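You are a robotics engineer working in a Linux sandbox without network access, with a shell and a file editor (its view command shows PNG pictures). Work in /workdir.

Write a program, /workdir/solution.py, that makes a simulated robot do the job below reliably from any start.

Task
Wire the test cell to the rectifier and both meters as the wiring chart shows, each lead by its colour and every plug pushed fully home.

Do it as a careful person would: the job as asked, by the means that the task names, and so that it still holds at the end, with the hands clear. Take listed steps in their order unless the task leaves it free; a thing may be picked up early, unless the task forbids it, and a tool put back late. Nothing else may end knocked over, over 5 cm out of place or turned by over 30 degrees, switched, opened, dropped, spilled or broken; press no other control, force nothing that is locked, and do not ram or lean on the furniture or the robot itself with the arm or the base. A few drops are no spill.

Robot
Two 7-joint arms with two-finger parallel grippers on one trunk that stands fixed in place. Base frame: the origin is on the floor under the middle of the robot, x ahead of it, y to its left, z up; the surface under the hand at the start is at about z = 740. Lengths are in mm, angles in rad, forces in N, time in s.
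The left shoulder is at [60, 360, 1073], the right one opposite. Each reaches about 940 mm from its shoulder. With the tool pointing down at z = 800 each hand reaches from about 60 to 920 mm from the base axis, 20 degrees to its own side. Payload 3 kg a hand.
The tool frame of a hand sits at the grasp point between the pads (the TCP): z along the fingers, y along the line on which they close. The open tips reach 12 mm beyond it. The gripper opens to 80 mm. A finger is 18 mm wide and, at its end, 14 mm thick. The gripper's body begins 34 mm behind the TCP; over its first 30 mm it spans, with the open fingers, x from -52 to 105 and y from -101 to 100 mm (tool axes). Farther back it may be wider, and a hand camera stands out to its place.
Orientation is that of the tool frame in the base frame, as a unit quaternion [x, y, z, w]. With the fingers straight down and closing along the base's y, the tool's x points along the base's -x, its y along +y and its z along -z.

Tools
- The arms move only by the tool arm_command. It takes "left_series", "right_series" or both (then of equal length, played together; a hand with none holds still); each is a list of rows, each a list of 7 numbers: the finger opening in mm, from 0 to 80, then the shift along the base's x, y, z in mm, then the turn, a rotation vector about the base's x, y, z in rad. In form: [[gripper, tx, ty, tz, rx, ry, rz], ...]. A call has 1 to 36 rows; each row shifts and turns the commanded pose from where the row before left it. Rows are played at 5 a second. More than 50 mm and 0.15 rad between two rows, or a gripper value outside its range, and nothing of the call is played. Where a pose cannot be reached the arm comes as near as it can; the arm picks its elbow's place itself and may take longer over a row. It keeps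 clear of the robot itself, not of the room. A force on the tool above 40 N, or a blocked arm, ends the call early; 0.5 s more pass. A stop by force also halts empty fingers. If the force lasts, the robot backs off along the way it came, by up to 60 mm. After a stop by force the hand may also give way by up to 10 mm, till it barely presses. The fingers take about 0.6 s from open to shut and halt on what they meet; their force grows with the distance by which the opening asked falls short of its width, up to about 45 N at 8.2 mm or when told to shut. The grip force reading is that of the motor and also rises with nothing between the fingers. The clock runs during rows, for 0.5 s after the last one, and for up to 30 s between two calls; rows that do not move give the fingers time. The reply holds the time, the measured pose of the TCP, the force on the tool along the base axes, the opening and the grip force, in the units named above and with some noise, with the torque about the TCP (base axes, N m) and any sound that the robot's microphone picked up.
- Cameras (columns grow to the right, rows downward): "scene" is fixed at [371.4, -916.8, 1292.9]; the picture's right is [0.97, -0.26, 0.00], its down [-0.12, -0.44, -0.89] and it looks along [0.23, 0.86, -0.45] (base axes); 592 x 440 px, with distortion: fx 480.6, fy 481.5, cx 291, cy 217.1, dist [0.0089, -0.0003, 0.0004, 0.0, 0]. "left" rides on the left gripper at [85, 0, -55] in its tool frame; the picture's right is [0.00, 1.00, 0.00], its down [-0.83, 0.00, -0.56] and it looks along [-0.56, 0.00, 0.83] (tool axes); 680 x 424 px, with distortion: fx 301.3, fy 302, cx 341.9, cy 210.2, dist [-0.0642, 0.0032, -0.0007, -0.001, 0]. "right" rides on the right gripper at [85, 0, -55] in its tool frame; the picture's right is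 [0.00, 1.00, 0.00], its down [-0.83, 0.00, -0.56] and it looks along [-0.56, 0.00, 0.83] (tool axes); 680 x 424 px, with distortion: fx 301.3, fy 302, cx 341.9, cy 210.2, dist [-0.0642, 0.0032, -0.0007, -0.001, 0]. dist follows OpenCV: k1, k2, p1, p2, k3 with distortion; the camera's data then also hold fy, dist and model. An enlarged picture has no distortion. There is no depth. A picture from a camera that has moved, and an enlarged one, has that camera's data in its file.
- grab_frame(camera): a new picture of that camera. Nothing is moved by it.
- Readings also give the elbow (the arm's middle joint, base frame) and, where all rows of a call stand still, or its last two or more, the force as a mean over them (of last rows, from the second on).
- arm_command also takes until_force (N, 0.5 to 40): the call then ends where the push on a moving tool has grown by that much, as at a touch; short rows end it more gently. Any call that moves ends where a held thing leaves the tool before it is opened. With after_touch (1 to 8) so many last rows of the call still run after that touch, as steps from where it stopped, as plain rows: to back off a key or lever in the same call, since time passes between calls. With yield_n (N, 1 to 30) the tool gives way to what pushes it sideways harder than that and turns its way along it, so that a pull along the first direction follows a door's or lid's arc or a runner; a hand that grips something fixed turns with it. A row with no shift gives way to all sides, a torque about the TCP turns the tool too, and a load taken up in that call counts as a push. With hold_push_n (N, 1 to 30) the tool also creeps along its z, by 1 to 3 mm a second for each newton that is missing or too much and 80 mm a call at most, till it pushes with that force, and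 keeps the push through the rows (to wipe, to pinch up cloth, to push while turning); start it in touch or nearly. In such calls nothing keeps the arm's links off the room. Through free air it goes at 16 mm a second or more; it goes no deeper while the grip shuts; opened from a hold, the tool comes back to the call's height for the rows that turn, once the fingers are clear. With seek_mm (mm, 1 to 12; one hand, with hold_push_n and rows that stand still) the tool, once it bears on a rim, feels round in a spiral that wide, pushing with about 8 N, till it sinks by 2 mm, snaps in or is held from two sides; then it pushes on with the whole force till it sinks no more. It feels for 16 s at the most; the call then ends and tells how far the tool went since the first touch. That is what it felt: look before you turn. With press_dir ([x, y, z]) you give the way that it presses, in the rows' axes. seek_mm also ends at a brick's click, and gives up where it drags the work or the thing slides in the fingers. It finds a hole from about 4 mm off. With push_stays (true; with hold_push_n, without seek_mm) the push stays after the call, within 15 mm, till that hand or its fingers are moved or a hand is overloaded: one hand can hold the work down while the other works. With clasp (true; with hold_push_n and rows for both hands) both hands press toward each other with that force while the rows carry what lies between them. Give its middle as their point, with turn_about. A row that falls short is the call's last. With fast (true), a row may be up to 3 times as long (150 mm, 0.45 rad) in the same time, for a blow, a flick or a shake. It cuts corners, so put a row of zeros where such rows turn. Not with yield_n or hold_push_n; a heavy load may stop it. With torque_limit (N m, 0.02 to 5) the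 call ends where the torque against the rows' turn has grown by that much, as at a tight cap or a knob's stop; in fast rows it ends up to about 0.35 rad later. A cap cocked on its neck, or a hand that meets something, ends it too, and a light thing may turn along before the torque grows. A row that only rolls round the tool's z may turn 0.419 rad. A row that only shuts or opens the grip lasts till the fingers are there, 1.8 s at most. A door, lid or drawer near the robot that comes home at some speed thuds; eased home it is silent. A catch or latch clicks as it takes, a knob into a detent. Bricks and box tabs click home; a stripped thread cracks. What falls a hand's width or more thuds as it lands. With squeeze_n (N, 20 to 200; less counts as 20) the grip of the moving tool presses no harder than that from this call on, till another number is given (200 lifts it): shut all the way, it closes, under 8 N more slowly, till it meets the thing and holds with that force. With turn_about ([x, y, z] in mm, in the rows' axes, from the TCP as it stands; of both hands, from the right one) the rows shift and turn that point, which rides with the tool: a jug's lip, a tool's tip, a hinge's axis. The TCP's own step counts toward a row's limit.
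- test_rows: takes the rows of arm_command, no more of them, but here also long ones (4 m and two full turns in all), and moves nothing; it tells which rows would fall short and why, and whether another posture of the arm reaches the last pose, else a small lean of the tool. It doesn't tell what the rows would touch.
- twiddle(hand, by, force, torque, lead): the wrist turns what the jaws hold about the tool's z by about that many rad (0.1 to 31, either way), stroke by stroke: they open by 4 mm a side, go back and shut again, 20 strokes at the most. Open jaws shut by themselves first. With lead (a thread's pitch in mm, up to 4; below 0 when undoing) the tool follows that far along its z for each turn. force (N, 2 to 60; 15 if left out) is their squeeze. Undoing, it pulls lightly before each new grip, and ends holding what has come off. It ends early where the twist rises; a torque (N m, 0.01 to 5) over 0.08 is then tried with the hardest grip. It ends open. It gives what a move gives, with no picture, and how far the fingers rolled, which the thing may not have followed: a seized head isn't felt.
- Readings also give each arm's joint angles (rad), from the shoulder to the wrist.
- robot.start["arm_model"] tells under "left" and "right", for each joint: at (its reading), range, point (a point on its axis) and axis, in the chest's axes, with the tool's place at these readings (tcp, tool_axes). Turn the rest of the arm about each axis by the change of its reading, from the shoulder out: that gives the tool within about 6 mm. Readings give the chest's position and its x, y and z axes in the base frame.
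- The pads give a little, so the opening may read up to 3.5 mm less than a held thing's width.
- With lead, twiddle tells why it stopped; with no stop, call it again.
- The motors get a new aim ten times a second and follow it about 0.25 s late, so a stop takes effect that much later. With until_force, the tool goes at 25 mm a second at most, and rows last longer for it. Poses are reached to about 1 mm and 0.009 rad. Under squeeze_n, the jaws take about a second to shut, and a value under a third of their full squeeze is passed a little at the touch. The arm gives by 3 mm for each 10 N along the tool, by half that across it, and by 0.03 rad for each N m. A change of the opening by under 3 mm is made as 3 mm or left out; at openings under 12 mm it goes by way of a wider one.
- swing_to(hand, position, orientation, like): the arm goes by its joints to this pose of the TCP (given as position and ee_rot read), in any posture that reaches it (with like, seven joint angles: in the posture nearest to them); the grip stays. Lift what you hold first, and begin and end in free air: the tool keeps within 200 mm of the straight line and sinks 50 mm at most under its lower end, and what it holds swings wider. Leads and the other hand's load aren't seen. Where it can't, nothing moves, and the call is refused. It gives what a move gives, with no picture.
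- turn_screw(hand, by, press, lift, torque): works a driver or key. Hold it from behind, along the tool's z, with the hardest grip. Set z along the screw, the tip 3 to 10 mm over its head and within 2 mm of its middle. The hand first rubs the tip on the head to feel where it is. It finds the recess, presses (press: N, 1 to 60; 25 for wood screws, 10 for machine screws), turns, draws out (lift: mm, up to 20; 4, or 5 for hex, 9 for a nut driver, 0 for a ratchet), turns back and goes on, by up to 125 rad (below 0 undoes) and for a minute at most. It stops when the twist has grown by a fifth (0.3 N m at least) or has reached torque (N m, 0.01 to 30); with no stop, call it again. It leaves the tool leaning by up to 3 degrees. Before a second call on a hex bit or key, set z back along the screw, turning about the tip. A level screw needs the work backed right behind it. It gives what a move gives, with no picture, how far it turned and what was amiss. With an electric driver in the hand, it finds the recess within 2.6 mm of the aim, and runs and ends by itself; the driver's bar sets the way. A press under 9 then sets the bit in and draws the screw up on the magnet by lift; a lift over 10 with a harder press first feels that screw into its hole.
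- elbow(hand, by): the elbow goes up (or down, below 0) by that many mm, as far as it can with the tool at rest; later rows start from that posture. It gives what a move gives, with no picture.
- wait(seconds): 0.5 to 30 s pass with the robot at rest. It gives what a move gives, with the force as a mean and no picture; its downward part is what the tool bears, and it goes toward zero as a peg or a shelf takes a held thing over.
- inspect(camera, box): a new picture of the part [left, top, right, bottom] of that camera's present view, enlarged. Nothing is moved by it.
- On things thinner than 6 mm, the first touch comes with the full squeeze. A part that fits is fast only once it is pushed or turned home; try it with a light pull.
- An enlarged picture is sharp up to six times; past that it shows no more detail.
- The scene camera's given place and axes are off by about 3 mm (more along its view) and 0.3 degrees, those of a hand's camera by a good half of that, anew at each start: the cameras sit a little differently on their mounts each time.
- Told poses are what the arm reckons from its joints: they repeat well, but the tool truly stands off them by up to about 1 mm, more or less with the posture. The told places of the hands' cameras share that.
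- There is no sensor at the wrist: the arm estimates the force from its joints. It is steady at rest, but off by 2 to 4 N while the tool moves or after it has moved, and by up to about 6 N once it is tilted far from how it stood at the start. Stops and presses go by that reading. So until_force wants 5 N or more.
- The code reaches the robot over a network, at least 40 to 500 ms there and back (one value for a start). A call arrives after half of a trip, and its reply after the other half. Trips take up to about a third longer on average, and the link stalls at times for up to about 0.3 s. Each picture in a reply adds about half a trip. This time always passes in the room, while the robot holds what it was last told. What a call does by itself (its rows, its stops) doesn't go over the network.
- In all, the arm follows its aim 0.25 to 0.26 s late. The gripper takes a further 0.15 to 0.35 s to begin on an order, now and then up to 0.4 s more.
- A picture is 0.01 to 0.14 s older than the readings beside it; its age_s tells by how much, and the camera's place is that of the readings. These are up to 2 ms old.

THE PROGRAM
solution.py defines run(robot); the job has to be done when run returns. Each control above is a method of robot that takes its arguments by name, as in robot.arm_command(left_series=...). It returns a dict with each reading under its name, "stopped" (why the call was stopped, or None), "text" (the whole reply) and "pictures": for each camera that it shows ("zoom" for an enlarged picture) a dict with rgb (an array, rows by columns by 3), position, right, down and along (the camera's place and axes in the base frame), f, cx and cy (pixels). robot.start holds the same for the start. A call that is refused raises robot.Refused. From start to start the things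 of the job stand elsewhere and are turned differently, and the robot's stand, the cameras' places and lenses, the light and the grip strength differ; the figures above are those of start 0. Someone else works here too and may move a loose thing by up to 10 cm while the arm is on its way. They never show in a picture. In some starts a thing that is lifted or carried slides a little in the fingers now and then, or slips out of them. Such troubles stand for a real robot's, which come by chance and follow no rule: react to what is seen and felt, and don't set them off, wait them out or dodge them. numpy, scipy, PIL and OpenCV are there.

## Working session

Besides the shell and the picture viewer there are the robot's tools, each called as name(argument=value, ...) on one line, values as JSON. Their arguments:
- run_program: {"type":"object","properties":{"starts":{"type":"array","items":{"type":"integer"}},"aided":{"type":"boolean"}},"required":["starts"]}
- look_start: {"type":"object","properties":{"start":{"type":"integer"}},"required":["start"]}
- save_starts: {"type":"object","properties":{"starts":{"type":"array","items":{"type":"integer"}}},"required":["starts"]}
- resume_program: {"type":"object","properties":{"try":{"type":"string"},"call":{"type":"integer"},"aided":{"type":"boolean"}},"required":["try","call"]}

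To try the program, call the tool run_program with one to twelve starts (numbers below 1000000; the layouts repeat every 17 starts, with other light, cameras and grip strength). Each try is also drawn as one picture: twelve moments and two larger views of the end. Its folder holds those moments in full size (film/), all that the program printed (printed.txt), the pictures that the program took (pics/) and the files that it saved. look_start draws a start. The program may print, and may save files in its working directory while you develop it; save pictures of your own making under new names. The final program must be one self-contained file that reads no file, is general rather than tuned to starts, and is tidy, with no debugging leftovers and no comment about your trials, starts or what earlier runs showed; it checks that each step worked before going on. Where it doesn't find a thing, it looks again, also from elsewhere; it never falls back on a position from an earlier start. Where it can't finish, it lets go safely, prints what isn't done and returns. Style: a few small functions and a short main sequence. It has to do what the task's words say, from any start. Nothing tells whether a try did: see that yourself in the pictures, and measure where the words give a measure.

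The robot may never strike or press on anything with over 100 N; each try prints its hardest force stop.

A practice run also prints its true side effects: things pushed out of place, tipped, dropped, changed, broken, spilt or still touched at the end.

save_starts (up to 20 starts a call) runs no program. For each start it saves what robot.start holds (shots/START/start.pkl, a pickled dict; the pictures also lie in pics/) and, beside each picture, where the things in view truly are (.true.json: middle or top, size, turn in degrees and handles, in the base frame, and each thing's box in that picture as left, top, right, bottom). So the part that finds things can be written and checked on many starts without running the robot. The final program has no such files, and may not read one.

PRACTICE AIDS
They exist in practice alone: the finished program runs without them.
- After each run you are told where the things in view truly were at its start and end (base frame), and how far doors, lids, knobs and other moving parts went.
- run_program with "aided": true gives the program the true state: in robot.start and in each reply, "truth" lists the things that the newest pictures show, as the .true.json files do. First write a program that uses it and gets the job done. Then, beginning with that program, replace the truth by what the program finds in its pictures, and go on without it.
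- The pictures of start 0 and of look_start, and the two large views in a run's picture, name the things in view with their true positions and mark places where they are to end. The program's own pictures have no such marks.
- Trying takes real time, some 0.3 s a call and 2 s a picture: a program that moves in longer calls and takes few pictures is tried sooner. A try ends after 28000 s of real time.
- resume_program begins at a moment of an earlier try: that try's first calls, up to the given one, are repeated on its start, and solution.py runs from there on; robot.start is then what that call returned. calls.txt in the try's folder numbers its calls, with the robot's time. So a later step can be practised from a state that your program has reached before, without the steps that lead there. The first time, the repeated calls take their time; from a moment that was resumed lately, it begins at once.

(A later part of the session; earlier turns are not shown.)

run_program(starts=[0,1,6,10])

```text
start 0: the program ran to its end; ended at 74 s after 53 calls; force stops 0; side effects: none; picture: runs/005_start0/film.png
truly, at the start (base frame, mm): black lead middle [646.0, 122.0, 743.0]; black plug middle [644.0, 399.0, 746.0], turned 93.0 degrees; black plug middle [650.0, -155.0, 746.0], turned 91.0 degrees; yellow lead middle [598.0, -240.0, 743.0]; yellow plug middle [546.0, -39.0, 746.0], turned 105.0 degrees; yellow plug middle [649.0, -440.0, 746.0], turned 172.0 degrees; orange lead middle [594.0, 76.0, 743.0]; orange plug middle [602.0, 253.0, 746.0], turned 18.0 degrees; orange plug middle [586.0, -101.0, 746.0], turned 156.0 degrees; blue lead middle [723.0, -279.0, 743.0]; blue plug middle [707.0, -113.0, 746.0], turned 115.0 degrees; blue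 plug middle [739.0, -445.0, 746.0], turned 67.0 degrees; red lead middle [682.0, 153.0, 743.0]; red plug middle [705.0, 319.0, 746.0], turned 79.0 degrees; red plug middle [667.0, -13.0, 746.0], turned 118.0 degrees; masking cap middle [536.0, 530.0, 768.0], turned -90.0 degrees
truly, at the end (base frame, mm): black lead middle [646.0, 122.0, 743.0]; black plug middle [644.0, 399.0, 746.0], turned 93.0 degrees; black plug middle [650.0, -155.0, 746.0], turned 91.0 degrees; yellow lead middle [630.0, -241.0, 763.0]; yellow plug middle [730.0, -144.0, 788.0], turned 41.0 degrees; yellow plug middle [730.0, -337.0, 788.0], turned 157.0 degrees; orange lead middle [594.0, 76.0, 743.0]; orange plug middle [602.0, 253.0, 746.0], turned 18.0 degrees; orange plug middle [586.0, -101.0, 746.0], turned 156.0 degrees; blue lead middle [723.0, -279.0, 743.0]; blue plug middle [707.0, -113.0, 746.0], turned 115.0 degrees; blue plug middle [739.0, -445.0, 746.0], turned 67.0 degrees; red lead middle [682.0, 153.0, 743.0]; red plug middle [705.0, 319.0, 746.0], turned 79.0 degrees; red plug middle [667.0, -13.0, 746.0], turned 118.0 degrees
9] e=[ 3.4  0.5 -0.3] F=[10.   2.7 -5.8] o=11.9 q567=[ 1.1  0.2 -0.4] 
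open t=44.8 r p=[ 713.  -144.9  799.9] e=[ 3.4  0.6 -0.3] F=[-0.7 -0.1 -1.5] o=29.9 q567=[ 1.1  0.2 -0.4] 
 t=46.2 r p=[ 684.4 -145.3  845.4] e=[-0.2  0.2  0.2] F=[ 1.  -0.5  0.2] o=29.9 q567=[ 1.   0.2 -0.3] 
 t=48.9 l p=[ 538.4  197.4 1079.6] e=[-0.4 -0.2 -0.4] F=[ 0.8 -1.7  0.7] o=80.1 q567=[0.1 1.2 0.3] 
 t=48.9 r p=[ 538.7 -252.4 1080.3] e=[-0.1  0.   0.3] F=[-0.4 -0.4 -0.2] o=80.1 q567=[ 0.4  1.3 -0.1] 
plugs [('red', 74.0, 330.0, -97, 0.86), ('red', 35.0, 651.0, 79, 0.85), ('orange', 137.0, 586.0, 87, 0.91), ('orange', 154.0, 242.0, -93, 0.9), ('yellow', 88.0, -110.0, -59, 0.89), ('blue', 32.0, 219.0, 94, 0.81), ('black', 94.0, 732.0, 88, 0.81), ('black', 10.0, 38.0, 90, 0.76), ('black', 92.0, 188.0, -90, 0.75), ('black', 6.0, 88.0, 76, 0.69)]
hover t=53.8 r p=[ 645.  -438.   831.2] e=[ 0.3  0.1 -0.1] F=[ 0.5 -1.   1.6] o=26.2 q567=[0.7 0.3 0.6] 
refit [2. 0. 0.] -1.718873385392484 0.9303773641586304
 t=55.7 r p=[ 647.2 -437.9  774.7] e=[ 0.2 -0.  -0.6] F=[-0.5 -0.2  1.1] o=26.2 q567=[0.8 0.2 0.6] 
down t=57.3 r p=[ 647.4 -437.   759.5] e=[0.4 0.9 0.2] F=[ 0.2 -0.9  1.6] o=26.2 q567=[0.8 0.2 0.6] 
shut t=58.7 r p=[ 647.4 -436.8  759.6] e=[0.4 1.1 0.3] F=[ 0.2 -0.9  1.4] o=11.7 q567=[0.8 0.2 0.6] 
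held [-5.7 -0.8 17.9]
carry t=61.9 r p=[ 663.3 -337.3  781.2] e=[1.  0.3 0.1] F=[-0.2  0.7  0.1] o=11.7 q567=[ 0.3 -0.3 -0.2] 
 t=63.4 r p=[ 689.  -337.1  801.4] e=[0.7 0.5 0.3] F=[ 0.4 -0.2  0. ] o=11.7 q567=[ 0.3 -0.2 -0.2] 
insert t=67.0 r p=[ 710.5 -337.3  801.1] e=[-11.8   0.3   0. ] F=[-4.7  1.6  0.6] o=11.7 q567=[ 0.3 -0.1 -0.2] ['heard: snap', "stopped in row 14 (right hand): the force on the tool changed by as much as was asked; the commanded pose now lies on the row's line, as far along as the tool got"]
open t=68.8 r p=[ 710.5 -337.3  801.1] e=[0. 0. 0.] F=[-0.6  1.  -0.8] o=29.8 q567=[ 0.3 -0.1 -0.2] 
 t=70.1 r p=[ 686.3 -337.2  845.3] e=[ 0.8  0.1 -0.8] F=[0.4 0.6 0.2] o=29.8 q567=[ 0.3 -0.1 -0.2] 
 t=72.8 l p=[ 538.7  197.5 1079.8] e=[-0.1 -0.1 -0.2] F=[ 1.3 -1.4  0. ] o=80.1 q567=[0.1 1.2 0.3] 
 t=72.8 r p=[ 538.7 -253.4 1080.5] e=[-0.1 -1.   0.5] F=[ 0.5 -1.3  0.5] o=80.1 q567=[-0.   1.2  0.2] 
plugs [('red', 73.0, 331.0, -96, 0.86), ('red', 35.0, 651.0, 80, 0.84), ('orange', 137.0, 586.0, 87, 0.91), ('orange', 153.0, 242.0, -93, 0.91), ('yellow', 86.0, 187.0, 29, 0.61), ('blue', 32.0, 219.0, 95, 0.81), ('black', 94.0, 732.0, 88, 0.81), ('black', 90.0, 190.0, -88, 0.75)]

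start 1: the program ran to its end; ended at 41 s after 36 calls; force stops 2, the hardest at 54 N; side effects: none; picture: runs/005_start1/film.png
truly, at the start (base frame, mm): black lead middle [497.0, 107.0, 743.0]; black plug middle [519.0, 383.0, 746.0], turned 88.0 degrees; black plug middle [474.0, -169.0, 746.0], turned 96.0 degrees; yellow lead middle [566.0, 53.0, 743.0]; yellow plug middle [611.0, 255.0, 746.0], turned 75.0 degrees; yellow plug middle [520.0, -149.0, 746.0], turned 98.0 degrees; orange lead middle [573.0, 220.0, 744.0]; orange plug middle [572.0, 397.0, 746.0], turned 142.0 degrees; orange plug middle [583.0, 43.0, 747.0], turned -85.0 degrees; blue lead middle [637.0, -140.0, 743.0]; blue plug middle [639.0, 27.0, 746.0], turned 171.0 degrees; blue plug middle [636.0, -307.0, 746.0], turned 148.0 degrees; red lead middle [705.0, 283.0, 743.0]; red plug middle [699.0, 449.0, 746.0], turned -78.0 degrees; red plug middle [711.0, 116.0, 746.0], turned -159.0 degrees
truly, at the end (base frame, mm): black lead middle [497.0, 107.0, 743.0]; black plug middle [519.0, 383.0, 746.0], turned 88.0 degrees; black plug middle [474.0, -169.0, 746.0], turned 96.0 degrees; yellow lead middle [566.0, 53.0, 743.0]; yellow plug middle [611.0, 255.0, 746.0], turned 75.0 degrees; yellow plug middle [520.0, -149.0, 746.0], turned 98.0 degrees; orange lead middle [573.0, 220.0, 744.0]; orange plug middle [572.0, 397.0, 746.0], turned 142.0 degrees; orange plug middle [583.0, 43.0, 747.0], turned -85.0 degrees; blue lead middle [637.0, -140.0, 743.0]; blue plug middle [639.0, 27.0, 746.0], turned 171.0 degrees; blue plug middle [636.0, -307.0, 746.0], turned 148.0 degrees; red lead middle [705.0, 283.0, 743.0]; red plug middle [701.0, 450.0, 746.0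], turned 93.0 degrees; red plug middle [711.0, 116.0, 746.0], turned 118.0 degrees
9  2.6] o=80.2 q567=[0.1 1.3 0.4] 
plugs [('red', 32.0, 360.0, -87, 0.87), ('red', 42.0, 683.0, 88, 0.83), ('orange', 170.0, 631.0, 88, 0.91), ('orange', 161.0, 288.0, -85, 0.88), ('yellow', 220.0, 92.0, -103, 0.91), ('yellow', 133.0, 489.0, 76, 0.91), ('blue', 105.0, -65.0, -91, 0.86), ('blue', 102.0, 258.0, 89, 0.84), ('black', 222.0, 618.0, 82, 0.81), ('black', 264.0, 73.0, -91, 0.79), ('black', 5.0, 354.0, -82, 0.64)]
hover t=30.1 l p=[698.4 126.9 846.5] e=[ 0.3 -0.3 15.2] F=[ 0.6 -1.4 -0.3] o=59.7 q567=[ 1.1  0.2 -1.1] ['stops so far: 1, the hardest at 40 N', 'stopped in row 9 (left hand): the force on the tool passed its limit at 40 N (the readings are from after the stop); the commanded pose is now the measured one']
refit [1.  0.2 0. ] -1.7188733853924711 0.9446922540664673
 t=31.6 l p=[700.7 127.1 829.3] e=[-4.4  3.3 57. ] F=[-4.9  0.3 -7.5] o=59.7 q567=[ 1.1  0.1 -1.1] ['stops so far: 2, the hardest at 54 N', 'stopped in row 2 (left hand): the force on the tool passed its limit at 54 N (the readings are from after the stop); the commanded pose is now the measured one']
down t=32.8 l p=[704.2 128.8 840.5] e=[-0.9  5.  84.2] F=[-2.4  0.  -0.9] o=59.7 q567=[ 1.1  0.1 -1.1] ['stops so far: 2, the hardest at 54 N', "stopped in row 3 (left hand): the force on the tool changed by as much as was asked; the commanded pose now lies on the row's line, as far along as the tool got"]
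shut t=34.5 l p=[704.  128.4 841.6] e=[-0.2 -0.4  1.1] F=[-4.   0.1  0.2] o=0.0 q567=[ 1.1  0.1 -1.1] ['stops so far: 2, the hardest at 54 N']
 t=36.6 l p=[704.  128.7 841.6] e=[-0.2 -0.1  1.1] F=[ 0.2  0.9 -1.5] o=39.9 q567=[ 1.1  0.1 -1.1] ['stops so far: 2, the hardest at 54 N']
 t=37.7 l p=[703.7 128.4 909.3] e=[-0.5 -0.4 -1.2] F=[-1.2 -2.  -2.3] o=39.9 q567=[ 0.9  0.2 -0.9] ['stops so far: 2, the hardest at 54 N']
 t=40.8 l p=[ 541.6  296.5 1078.8] e=[ 0.4 -0.1 -1.2] F=[-0.5 -1.6 -0.6] o=80.2 q567=[-0.1  1.2  0.3] ['stops so far: 2, the hardest at 54 N']
 t=40.8 r p=[ 540.9 -153.2 1080.4] e=[-0.3  0.2  0.4] F=[ 0.2 -1.4  0.6] o=80.2 q567=[0.1 1.3 0.4] ['stops so far: 2, the hardest at 54 N']
plugs [('red', 32.0, 360.0, -87, 0.87), ('red', 42.0, 683.0, 90, 0.83), ('orange', 171.0, 631.0, 89, 0.92), ('orange', 159.0, 286.0, -83, 0.88), ('yellow', 133.0, 489.0, 76, 0.91), ('yellow', 220.0, 92.0, -102, 0.9), ('blue', 106.0, -65.0, -91, 0.86), ('blue', 102.0, 258.0, 89, 0.83), ('black', 222.0, 618.0, 82, 0.81), ('black', 264.0, 73.0, -92, 0.79), ('black', 8.0, 356.0, -88, 0.67)]

start 6: the program ran to its end; ended at 59 s after 55 calls; force stops 0; side effects: none; picture: runs/005_start6/film.png
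truly, at the start (base frame, mm): black lead middle [515.0, 92.0, 743.0]; black plug middle [564.0, 365.0, 746.0], turned 82.0 degrees; black plug middle [465.0, -180.0, 746.0], turned 93.0 degrees; yellow lead middle [556.0, -116.0, 743.0]; yellow plug middle [579.0, 90.0, 746.0], turned 84.0 degrees; yellow plug middle [532.0, -322.0, 746.0], turned 151.0 degrees; orange lead middle [543.0, 55.0, 743.0]; orange plug middle [557.0, 232.0, 746.0], turned 16.0 degrees; orange plug middle [529.0, -121.0, 746.0], turned 154.0 degrees; blue lead middle [589.0, -239.0, 743.0]; blue plug middle [590.0, -72.0, 746.0], turned 171.0 degrees; blue plug middle [589.0, -406.0, 746.0], turned 148.0 degrees; red lead middle [620.0, 92.0, 743.0]; red plug middle [614.0, 259.0, 746.0], turned -78.0 degrees; red plug middle [626.0, -74.0, 746.0], turned -159.0 degrees
truly, at the end (base frame, mm): black lead middle [515.0, 92.0, 743.0]; black plug middle [564.0, 365.0, 746.0], turned 82.0 degrees; black plug middle [465.0, -180.0, 746.0], turned 93.0 degrees; yellow lead middle [551.0, -116.0, 743.0]; yellow plug middle [578.0, 89.0, 746.0], turned 86.0 degrees; yellow plug middle [530.0, -322.0, 746.0], turned 81.0 degrees; orange lead middle [543.0, 55.0, 743.0]; orange plug middle [557.0, 232.0, 746.0], turned 16.0 degrees; orange plug middle [529.0, -121.0, 746.0], turned 154.0 degrees; blue lead middle [560.0, -254.0, 743.0]; blue plug middle [595.0, -99.0, 746.0], turned -13.0 degrees; blue plug middle [598.0, -412.0, 746.0], turned 163.0 degrees; red lead middle [610.0, 77.0, 743.0]; red plug middle [622.0, 241.0, 746.0], turned 67.0 degrees; red plug middle [638.0, -87.0, 746.0], turned 160.0 degrees
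 0. ] 0.0 0.9340571761131287
blue -90.0
 t=35.0 r p=[ 583.3 -397.6  774.7] e=[-1.1 -0.5 -0.6] F=[ 2.  -0.2 -0.6] o=50.0 q567=[-1.2 -0.1  2.1] 
down t=37.1 r p=[ 584.2 -396.   759. ] e=[-0.2  1.1 -0.3] F=[ 1.1 -0.2  0.4] o=50.0 q567=[-1.1 -0.1  2. ] 
shut t=38.3 r p=[ 584.2 -396.   759. ] e=[-0.2  1.1 -0.3] F=[ 1.1 -0.4  0.5] o=11.8 q567=[-1.1 -0.1  2. ] 
 t=39.7 r p=[ 584.2 -396.   759. ] e=[-0.2  1.1 -0.3] F=[ 1.1 -0.5  0.8] o=35.5 q567=[-1.1 -0.1  2. ] 
 t=40.7 r p=[ 584.  -396.1  829.1] e=[-0.4  1.  -0.2] F=[ 1.2 -1.8 -0.3] o=35.5 q567=[-1.   0.   1.7] 
after 10.429825022501575 0.17677669529663753 -10.313240312354854
 t=44.2 l p=[ 489.6  197.5 1079.3] e=[-0.3 -0.2 -0.7] F=[-0.3  0.6  2.3] o=79.9 q567=[0.  1.2 0.3] 
 t=44.2 r p=[ 490.  -252.4 1078.9] e=[ 0.1 -0.1 -1.1] F=[ 0.  -0.3  0.7] o=79.9 q567=[-0.1  1.2  0.3] 
plugs [('red', 70.0, 574.0, 75, 0.86), ('red', 56.0, 256.0, -74, 0.84), ('orange', 162.0, 222.0, -94, 0.91), ('orange', 134.0, 565.0, 87, 0.9), ('yellow', 114.0, 422.0, 78, 0.91), ('yellow', 161.0, 20.0, -95, 0.9), ('blue', 100.0, 230.0, 67, 0.84), ('blue', 96.0, -71.0, -54, 0.82), ('black', 222.0, 162.0, -96, 0.81), ('black', 126.0, 696.0, 78, 0.79)]
hover t=48.1 r p=[ 583.2 -118.4  830.2] e=[ 0.3  0.8 -1.1] F=[ 0.7 -0.5  0.5] o=40.0 q567=[ 1.4  0.2 -1.8] 
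refit [1.5 2.  0. ] 0.0 0.8927074074745178
blue 67.49999999999997
 t=50.1 r p=[ 587.7 -110.5  774.7] e=[-0.7  1.  -0.6] F=[ 1.6 -0.9 -0.1] o=40.0 q567=[ 1.6  0.2 -2. ] 
down t=51.5 r p=[ 587.5 -110.4  758.3] e=[-0.9  1.1 -1. ] F=[-0.4 -0.5  0.9] o=40.0 q567=[ 1.7  0.2 -2. ] 
shut t=52.8 r p=[ 587.7 -110.4  758.4] e=[-0.7  1.1 -0.9] F=[-0.3 -0.5  0.9] o=12.2 q567=[ 1.7  0.2 -2. ] 
 t=54.1 r p=[ 587.6 -110.4  758.4] e=[-0.8  1.1 -0.9] F=[-0.3 -0.5  0.8] o=36.3 q567=[ 1.7  0.2 -2. ] 
 t=55.1 r p=[ 587.2 -110.4  828.3] e=[-1.2  1.1 -1. ] F=[ 1.6 -1.7 -2. ] o=36.3 q567=[ 1.4  0.2 -1.8] 
after 2.6622441439392235 1.8641234181409008 3.0461963803414385
 t=58.8 l p=[ 489.6  197.5 1079.6] e=[-0.3 -0.2 -0.4] F=[-0.7  0.   1.8] o=79.9 q567=[0.  1.2 0.3] 
 t=58.8 r p=[ 490.2 -249.8 1079.1] e=[ 0.3  2.5 -0.9] F=[ 0.9 -1.   1.1] o=79.5 q567=[-0.1  1.2  0.3] 
plugs [('red', 70.0, 574.0, 76, 0.86), ('red', 54.0, 256.0, -73, 0.85), ('orange', 161.0, 222.0, -94, 0.91), ('orange', 134.0, 565.0, 87, 0.9), ('yellow', 113.0, 422.0, 78, 0.91), ('yellow', 161.0, 21.0, -96, 0.9), ('blue', 99.0, 233.0, 57, 0.84), ('blue', 97.0, -70.0, -68, 0.83), ('black', 126.0, 696.0, 77, 0.8), ('black', 222.0, 162.0, -95, 0.79)]

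start 10: the program ran to its end; ended at 81 s after 45 calls; force stops 0; side effects: none; picture: runs/005_start10/film.png
truly, at the start (base frame, mm): black lead middle [430.0, -13.0, 743.0]; black plug middle [452.0, 263.0, 746.0], turned 88.0 degrees; black plug middle [408.0, -289.0, 746.0], turned 96.0 degrees; yellow lead middle [658.0, 4.0, 743.0]; yellow plug middle [660.0, 210.0, 746.0], turned 82.0 degrees; yellow plug middle [682.0, -201.0, 746.0], turned 103.0 degrees; orange lead middle [609.0, 136.0, 743.0]; orange plug middle [629.0, 312.0, 746.0], turned -12.0 degrees; orange plug middle [592.0, -40.0, 746.0], turned 169.0 degrees; blue lead middle [620.0, -121.0, 743.0]; blue plug middle [622.0, 46.0, 746.0], turned 170.0 degrees; blue plug middle [617.0, -288.0, 746.0], turned 149.0 degrees; red lead middle [694.0, 175.0, 743.0]; red plug middle [683.0, 342.0, 746.0], turned -76.0 degrees; red plug middle [706.0, 8.0, 746.0], turned -157.0 degrees
truly, at the end (base frame, mm): black lead middle [556.0, 156.0, 753.0]; black plug middle [730.0, 335.0, 788.0], turned -151.0 degrees; black plug middle [446.0, -95.0, 746.0], turned 115.0 degrees; yellow lead middle [658.0, 4.0, 743.0]; yellow plug middle [660.0, 210.0, 746.0], turned 82.0 degrees; yellow plug middle [682.0, -201.0, 746.0], turned 103.0 degrees; orange lead middle [609.0, 136.0, 743.0]; orange plug middle [629.0, 312.0, 746.0], turned -12.0 degrees; orange plug middle [592.0, -40.0, 746.0], turned 169.0 degrees; blue lead middle [620.0, -121.0, 743.0]; blue plug middle [622.0, 46.0, 746.0], turned 170.0 degrees; blue plug middle [617.0, -288.0, 746.0], turned 149.0 degrees; red lead middle [694.0, 175.0, 743.0]; red plug middle [683.0, 342.0, 746.0], turned -76.0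 degrees; red plug middle [706.0, 8.0, 746.0], turned -157.0 degrees
.2 -0.8] o=79.7 q567=[ 0.8  1.6 -0.4] 
 t=41.3 r p=[ 540.5 -203.4 1079.8] e=[-0.2 -0.2 -0.2] F=[ 1.5 -0.5 -0.8] o=79.9 q567=[0.  1.2 0.3] 
plugs [('red', 37.0, 304.0, -86, 0.86), ('red', 60.0, 626.0, 93, 0.82), ('orange', 150.0, 255.0, -96, 0.9), ('orange', 114.0, 596.0, 84, 0.88), ('yellow', 84.0, 495.0, 83, 0.9), ('yellow', 61.0, 92.0, -81, 0.9), ('blue', 124.0, 5.0, -92, 0.85), ('blue', 119.0, 327.0, 88, 0.85), ('black', 292.0, 198.0, -109, 0.8)]
hover t=48.4 r p=[457.9 -87.  900.5] e=[ 4.5 -7.6 69.2] F=[ 0.9  0.2 -0.6] o=25.9 q567=[0.5 1.2 2.1] ['right hand out of reach, approached as far as the arm can: row 15 (row 15: the arm would meet the other arm; short by 12.0 mm and 0.105 rad)']
refit [-1.2  0.8  0. ] 0.0 0.8398579955101013
 t=49.9 r p=[457.8 -86.9 899.5] e=[  5.7  -8.2 124.2] F=[ 1.   0.3 -0.5] o=25.9 q567=[0.5 1.2 2.1] ['right hand out of reach, approached as far as the arm can: row 1 (row 1: the arm would meet the other arm; short by 27.0 mm and 0.0 rad)']
down t=50.9 r p=[457.8 -86.9 899.5] e=[  5.7  -8.2 140.2] F=[ 0.8  0.3 -0.5] o=25.9 q567=[0.5 1.2 2.1] ['right hand out of reach, approached as far as the arm can: row 1 (row 1: the arm would meet the other arm; short by 4.0 mm and 0.0 rad)']
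shut t=52.3 r p=[457.7 -86.9 899.5] e=[  5.6  -8.2 140.2] F=[ 0.8  0.3 -0.5] o=0.0 q567=[0.5 1.2 2.1] 
held [ 65.9  -8.  138.3]
carry t=56.6 r p=[ 676.8  -37.9 1061.1] e=[  5.8  -7.7 140.1] F=[-0.5  0.2 -1.1] o=0.0 q567=[0.3 0.6 0.2] 
 t=58.0 r p=[ 702.6  -37.9 1077.3] e=[  5.6  -7.7 139.8] F=[-1.5  1.2 -1.4] o=0.0 q567=[0.4 0.7 0.2] 
insert t=60.0 r p=[ 714.9  -37.5 1076.7] e=[  5.9  -7.3 139.2] F=[-1.1  0.  -1.7] o=0.0 q567=[0.4 0.7 0.2] 
seek t=72.8 r p=[ 794.4  -37.4 1077.4] e=[ 85.4  -7.2 139.9] F=[-0.8  0.  -0.8] o=0.0 q567=[0.5 0.8 0.1] 
open t=74.7 r p=[ 794.4  -37.4 1077.4] e=[0. 0. 0.] F=[-1.   0.2 -0.5] o=30.0 q567=[0.5 0.8 0.1] 
 t=76.0 r p=[ 769.4  -37.9 1121.7] e=[ 0.  -0.5 -0.7] F=[-0.9  1.2 -1.3] o=30.0 q567=[0.5 0.9 0.1] 
 t=79.8 l p=[ 541.   247.7 1079.7] e=[ 0.3  0.9 -0.3] F=[-1.4  0.9 -1.5] o=79.7 q567=[ 0.8  1.6 -0.4] 
 t=79.8 r p=[ 541.  -203.1 1079.8] e=[ 0.3  0.1 -0.2] F=[ 1.9 -1.5  0. ] o=79.7 q567=[-0.1  1.2  0.4] 
plugs [('red', 36.0, 303.0, -86, 0.86), ('red', 60.0, 625.0, 93, 0.82), ('orange', 150.0, 252.0, -96, 0.9), ('orange', 114.0, 596.0, 84, 0.88), ('yellow', 83.0, 494.0, 82, 0.9), ('yellow', 61.0, 91.0, -82, 0.9), ('blue', 124.0, 4.0, -90, 0.86), ('blue', 120.0, 327.0, 88, 0.86), ('black', 292.0, 198.0, -108, 0.79)]
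```

```bash
cd /workdir && ls -la . src dev runs && cat src/10_head.py && cat src/20_see.py
```

```text
.:
total 56
drwxr-xr-x  9 agent agent  4096 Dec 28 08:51 .
drwxr-xr-x 22 root  root   4096 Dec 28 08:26 ..
drwxr-xr-x  2 agent agent  4096 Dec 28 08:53 dev
drwxr-xr-x  2 agent agent  4096 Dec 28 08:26 pics
drwxr-xr-x 20 agent agent  4096 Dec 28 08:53 runs
drwxr-xr-x 19 agent agent  4096 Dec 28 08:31 shots
-rw-r--r--  1 agent agent 19256 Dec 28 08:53 solution.py
drwxr-xr-x  2 agent agent  4096 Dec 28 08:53 src
drwxr-xr-x  3 agent agent  4096 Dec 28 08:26 start0
drwxr-xr-x  2 agent agent  4096 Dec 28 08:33 view

dev:
total 48
drwxr-xr-x 2 agent agent 4096 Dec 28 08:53 .
drwxr-xr-x 9 agent agent 4096 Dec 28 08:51 ..
-rw-r--r-- 1 agent agent 2848 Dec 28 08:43 base.py
-rw-r--r-- 1 agent agent 1194 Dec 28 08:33 cam.py
-rw-r--r-- 1 agent agent 4762 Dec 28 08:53 exp_base.py
-rw-r--r-- 1 agent agent  753 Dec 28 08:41 mont.py
-rw-r--r-- 1 agent agent 1128 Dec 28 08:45 t1.py
-rw-r--r-- 1 agent agent 1580 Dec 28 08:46 t2.py
-rw-r--r-- 1 agent agent 1479 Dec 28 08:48 t3.py
-rw-r--r-- 1 agent agent 2638 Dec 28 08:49 t4.py
-rw-r--r-- 1 agent agent 2395 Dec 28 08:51 t5.py

runs:
total 80
drwxr-xr-x 20 agent agent 4096 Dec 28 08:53 .
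drwxr-xr-x  9 agent agent 4096 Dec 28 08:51 ..
drwxr-xr-x  4 agent agent 4096 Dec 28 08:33 002_start0
drwxr-xr-x  4 agent agent 4096 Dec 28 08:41 003_start0
drwxr-xr-x  4 agent agent 4096 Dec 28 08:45 004_start0
drwxr-xr-x  4 agent agent 4096 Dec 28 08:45 004_start1
drwxr-xr-x  4 agent agent 4096 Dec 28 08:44 004_start10
drwxr-xr-x  4 agent agent 4096 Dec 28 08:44 004_start11
drwxr-xr-x  4 agent agent 4096 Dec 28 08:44 004_start2
drwxr-xr-x  4 agent agent 4096 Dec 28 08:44 004_start3
drwxr-xr-x  4 agent agent 4096 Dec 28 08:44 004_start4
drwxr-xr-x  4 agent agent 4096 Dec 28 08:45 004_start5
drwxr-xr-x  4 agent agent 4096 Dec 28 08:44 004_start6
drwxr-xr-x  4 agent agent 4096 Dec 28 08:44 004_start7
drwxr-xr-x  4 agent agent 4096 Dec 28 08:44 004_start8
drwxr-xr-x  4 agent agent 4096 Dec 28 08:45 004_start9
drwxr-xr-x  4 agent agent 4096 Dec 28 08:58 005_start0
drwxr-xr-x  4 agent agent 4096 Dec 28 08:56 005_start1
drwxr-xr-x  4 agent agent 4096 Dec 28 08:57 005_start10
drwxr-xr-x  4 agent agent 4096 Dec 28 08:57 005_start6

src:
total 24
drwxr-xr-x 2 agent agent 4096 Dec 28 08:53 .
drwxr-xr-x 9 agent agent 4096 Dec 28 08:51 ..
-rw-r--r-- 1 agent agent 2878 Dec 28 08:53 10_head.py
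-rw-r--r-- 1 agent agent 8639 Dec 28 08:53 20_see.py
"""Wire the test cell: each lead joins the two sockets of its colour, as the chart shows."""
import itertools
from dataclasses import dataclass

import cv2
import numpy as np
from scipy.optimize import least_squares
from scipy.spatial.transform import Rotation

# Lengths are in mm, angles in rad, forces in N.
UP = np.array([0.0, 0.0, 1.0])
HUES = {"red": 2, "orange": 25, "yellow": 48, "blue": 222}
COLOURS = [*HUES, "black"]

# The instruments: ten sockets in a row, counted from the voltmeter's end.
SOCKETS = [("yellow", 0), ("blue", 54), ("blue", 135), ("yellow", 193), ("black", 251),
           ("orange", 309), ("orange", 390), ("red", 444), ("red", 542), ("black", 622)]
SOCKET_HEIGHT, SOCKET_RADIUS = 48.0, 11.0

# A plug, measured from the middle of its square body towards the pin.
HALF_WIDTH, HALF_BODY, PIN, SLEEVE = 6.5, 15.0, 18.0, 10.0

# The hand, in its tool frame.
CAMERA = np.array([85.0, 0.0, -55.0])
TILT = np.radians(28)       # the lean at which the hand clears both the bench and the instruments


def heading(yaw):
    return np.array([np.cos(yaw), np.sin(yaw), 0.0])


def wrap(angle):
    return (angle + np.pi) % (2 * np.pi) - np.pi


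def attitude(yaw, tilt=TILT):
    """The tool's orientation when it faces yaw, its fingers leaning forward by tilt."""
    return Rotation.from_euler("z", yaw) * Rotation.from_euler("y", np.pi - tilt)


def grid(*axes):
    return np.array(list(itertools.product(*axes)), float)


def climb(score, start, steps, rounds=4):
    """Local search for the best score, halving the steps each round."""
    best, top = np.array(start, float), score(np.array(start, float))
    moves = np.vstack([np.diag(steps), -np.diag(steps)])
    for _ in range(rounds):
        for _ in range(12):
            scores = [score(best + move) for move in moves]
            if max(scores) <= top:
                break
            best, top = best + moves[np.argmax(scores)], max(scores)
        moves = moves / 2
    return best, top


@dataclass
class Panel:
    """The row of instruments: its first socket and the way that plugs go in."""
    origin: np.ndarray
    yaw: float

    @property
    def bench(self):
        return self.origin[2] - SOCKET_HEIGHT

    def at(self, out, along, height):
        """The point so far in front of the faces, along the row and above the bench."""
        return (self.origin - out * heading(self.yaw) + along * heading(self.yaw + np.pi / 2)
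                + (height - SOCKET_HEIGHT) * UP)

    def local(self, points):
        """The inverse of at()."""
        axes = np.array([-heading(self.yaw), heading(self.yaw + np.pi / 2), UP])
        return (points - self.origin) @ axes.T + SOCKET_HEIGHT * UP

    def socket(self, index):
        return self.at(0, SOCKETS[index][1], SOCKET_HEIGHT)


@dataclass
class Plug:
    colour: str
    centre: np.ndarray
    yaw: float
    match: float


# ---------------------------------------------------------------- seeing

class View:
    """An enlarged picture from a hand camera, balanced so that the bench is a grey of 1."""

    def __init__(self, picture, origin, white):
        self.rgb = (picture["rgb"] / white).astype(np.float32)
        self.origin = origin
        self.axes = np.array([picture["right"], picture["down"], picture["along"]])
        self.focal, self.middle = picture["f"], np.array([picture["cx"], picture["cy"]])
        self.size = np.array(self.rgb.shape[1::-1])
        self.masks = {}

    def pixels(self, points):
        local = (points - self.origin) @ self.axes.T
        return local[..., :2] / np.maximum(local[..., 2:], 1) * self.focal + self.middle

    def sees(self, points, margin=0):
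        pixels = self.pixels(points)
        return np.all((pixels >= margin) & (pixels < self.size - margin), axis=-1)

    def on_level(self, pixels, z):
        rays = np.column_stack([(pixels - self.middle) / self.focal, np.ones(len(pixels))]) @ self.axes
        return self.origin + rays * ((z - self.origin[2]) / rays[:, 2:])

    def sample(self, image, points):
        """The image's values at a two-dimensional array of points."""
        return cv2.remap(image, self.pixels(points).astype(np.float32), None, cv2.INTER_LINEAR)

    def mask(self, colour):
        """How much each pixel looks like a lead of this colour, from 0 to 1."""
        if not self.masks:
            hue, saturation, value = cv2.split(cv2.cvtColor(cv2.GaussianBlur(self.rgb, (0, 0), 0.7), cv2.COLOR_RGB2HSV))
            vivid = np.clip((saturation - 0.3) / 0.25, 0, 1) * (value > 0.2)
            for name, middle in HUES.items():
                self.masks[name] = vivid * (np.abs((hue - middle + 180) % 360 - 180) < 11)
            small = cv2.resize(np.clip(value * 128, 0, 255).astype(np.uint8), None, fx=0.125, fy=0.125)
            around = cv2.resize(cv2.medianBlur(small, 21), tuple(self.size)) / np.float32(128)
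            self.masks["black"] = np.clip((0.6 - value / np.maximum(around, 0.5)) / 0.25, 0, 1) * (1 - vivid)
        return self.masks[colour]


def camera_shift(view, tcp, rotation, opening):
    """How far the camera sits off its mount (tool axes), from the edges of the two dark pads."""
    seam, tip, back = opening / 2 + 10, 11.0, 8.0
    bright, dark = [], []
    for side in (-1, 1):
        for z in np.linspace(-4, 10, 12):
            bright.append((back, side * (seam + 0.6), z))
            dark.append((back, side * (seam - 0.6), z))
        for y in np.linspace(1, 3, 5):
            bright += [(back, side * (seam + y), tip - 0.6), (back, side * (seam - y), tip + 0.6)]
            dark += [(back, side * (seam + y), tip + 0.6), (back, side * (seam - y), tip - 0.6)]
    points = np.array(bright + dark)
    signs = np.repeat([1, -1], len(bright)) / len(bright)
    grey = cv2.GaussianBlur(view.rgb.mean(axis=2), (0, 0), 2)
    shift = np.zeros(3)
    for step in (0.7, 0.12):
        shifts = shift + step * grid(*[range(-9, 10)] * 3)
        contrast = view.sample(grey, tcp + (points - shifts[:, None]) @ rotation.as_matrix().T) @ signs
        shift = shifts[np.argmax(contrast)]
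    return shift


def coloured_spots(view):
    """The middles of all patches that could be a coloured socket."""
    for colour in HUES:
        _, _, boxes, middles = cv2.connectedComponentsWithStats((view.mask(colour) > 0.5).astype(np.uint8))
        for (_, _, width, height, area), middle in zip(boxes[1:], middles[1:]):
            if 30 < area < 1500 and area > 0.55 * width * height and max(width, height) < 3 * min(width, height):
                yield colour, middle


def find_panel(views, bench):
    """Fit the row of sockets to the coloured spots of all views; None if it isn't there."""
    guesses = [(view, pixel, index) for view in views for colour, pixel in coloured_spots(view)
               for index, socket in enumerate(SOCKETS) if socket[0] == colour]
    if not guesses:
        return None
    along = np.array([SOCKETS[index][1] for _, _, index in guesses], float)
    best = (0,)
    for z in bench + SOCKET_HEIGHT + np.arange(-60, 61, 4):
        spots = np.vstack([view.on_level(pixel[None], z) for view, pixel, _ in guesses])
        for yaw in np.radians(np.arange(-15, 15.1, 0.75)):
            origins = spots - along[:, None] * heading(yaw + np.pi / 2)
            votes = np.clip(1 - np.sum((origins[:, None] - origins) ** 2, axis=2) / 7 ** 2, 0, 1)
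            first = np.argmax(votes.sum(axis=1))
            if votes[first].sum() > best[0]:
                best = (votes[first].sum(), [*origins[first], yaw], np.flatnonzero(votes[first]))
    agreeing = [guesses[i] for i in best[2]]
    if len({index for _, _, index in agreeing}) < 6:
        return None

    def misfit(pose):
        panel = Panel(pose[:3], pose[3])
        return np.ravel([view.pixels(panel.socket(index)) - pixel for view, pixel, index in agreeing])

    pose = least_squares(misfit, best[1], loss="soft_l1", x_scale=[1, 1, 1, 0.003]).x
    return Panel(pose[:3], pose[3])


def rod(x0, radius0, x1, radius1):
    turns = np.linspace(0, 2 * np.pi, 8, endpoint=False)
    return np.array([(x, r * np.cos(t), r * np.sin(t)) for x, r in ((x0, radius0), (x1, radius1)) for t in turns])


PLUG_BODY = np.vstack([grid(*[(-size + 1.2 * (axis != flat), size - 1.2 * (axis != flat))
                              for axis, size in enumerate((HALF_BODY, HALF_WIDTH, HALF_WIDTH))])
                       for flat in range(3)])
PLUG_SHAPE = [PLUG_BODY, rod(-HALF_BODY, 4.5, -HALF_BODY - SLEEVE, 3),
              rod(-HALF_BODY - SLEEVE, 2, -HALF_BODY - SLEEVE - 8, 2)]


class Outline:
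    """Compares the outline of a plug with its colour's pixels around one place in a view."""

    def __init__(self, view, colour, near):
        self.view = view
        corners = view.pixels(near + grid((-45, 45), (-45, 45), (-8, 8)))
        self.corner = np.clip(corners.min(axis=0), 0, view.size - 1).astype(int)
        right, bottom = np.clip(corners.max(axis=0), self.corner + 1, view.size).astype(int)
        window = np.s_[self.corner[1]:bottom, self.corner[0]:right]
        self.own = view.mask(colour)[window]
        self.hidden = np.max([view.mask(other)[window] for other in COLOURS if other != colour], axis=0)
        self.gain = self.own - (1 - self.own) * (1 - self.hidden)

    def draw(self, centre, yaw, parts=PLUG_SHAPE):
        axes = np.array([heading(yaw), heading(yaw + np.pi / 2), UP])
        canvas = np.zeros(self.own.shape, np.uint8)
        for part in parts:
            pixels = (self.view.pixels(centre + part @ axes) - self.corner) * 16
            cv2.fillConvexPoly(canvas, cv2.convexHull(pixels.astype(np.int32)), 255, cv2.LINE_AA, 4)
        return canvas.astype(np.float32) / 255

    def score(self, centre, yaw):
        return float(np.vdot(self.draw(centre, yaw), self.gain))

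    def match(self, centre, yaw):
        """Near 1 where the colour fills the outline and doesn't spread beyond it."""
        shape = self.draw(centre, yaw)
        rim = np.clip(self.draw(centre, yaw, [PLUG_BODY * (1.35, 1.6, 1.6)]) - shape, 0, 1)
        filled = np.vdot(shape, np.maximum(self.own, self.hidden / 2))
        return float(filled / (shape.sum() + np.vdot(rim, self.own) + 1))


def fit_plug(view, colour, near):
    """The lying plug that best explains the picture around this place."""
    outline = Outline(view, colour, near)
    turns = np.linspace(-np.pi, np.pi, 16, endpoint=False)
    first = max(turns, key=lambda yaw: outline.score(near, yaw))
    fits = [climb(lambda p: outline.score(near + [p[0], p[1], 0], p[2]), [0, 0, yaw], [2, 2, 0.12])
            for yaw in (first, first + np.pi)]
    (x, y, yaw), _ = max(fits, key=lambda fit: fit[1])
    centre = near + [x, y, 0]
    return Plug(colour, centre, wrap(yaw), outline.match(centre, yaw))


def find_plugs(view, panel, colour):
    """The plugs of one colour that lie on the bench in a view."""
    out, along = np.meshgrid(np.arange(14.0, 500, 1.5), np.arange(-215.0, 830, 1.5))
    places = panel.at(out[..., None], along[..., None], HALF_WIDTH)
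    cover = view.sample(view.mask(colour), places)
    thick = cv2.GaussianBlur(cover, (0, 0), 3.3)
    peaks = (thick == cv2.dilate(thick, np.ones((17, 17)))) & (thick > 0.6) & view.sees(places, 4)
    strongest = sorted(zip(*np.nonzero(peaks)), key=lambda at: -thick[at])[:8]
    plugs = [fit_plug(view, colour, places[at]) for at in strongest]
    return [plug for plug in plugs if plug.match > 0.6
            and view.sees(plug.centre + np.outer([-28, 28], heading(plug.yaw)), 4).all()]
```

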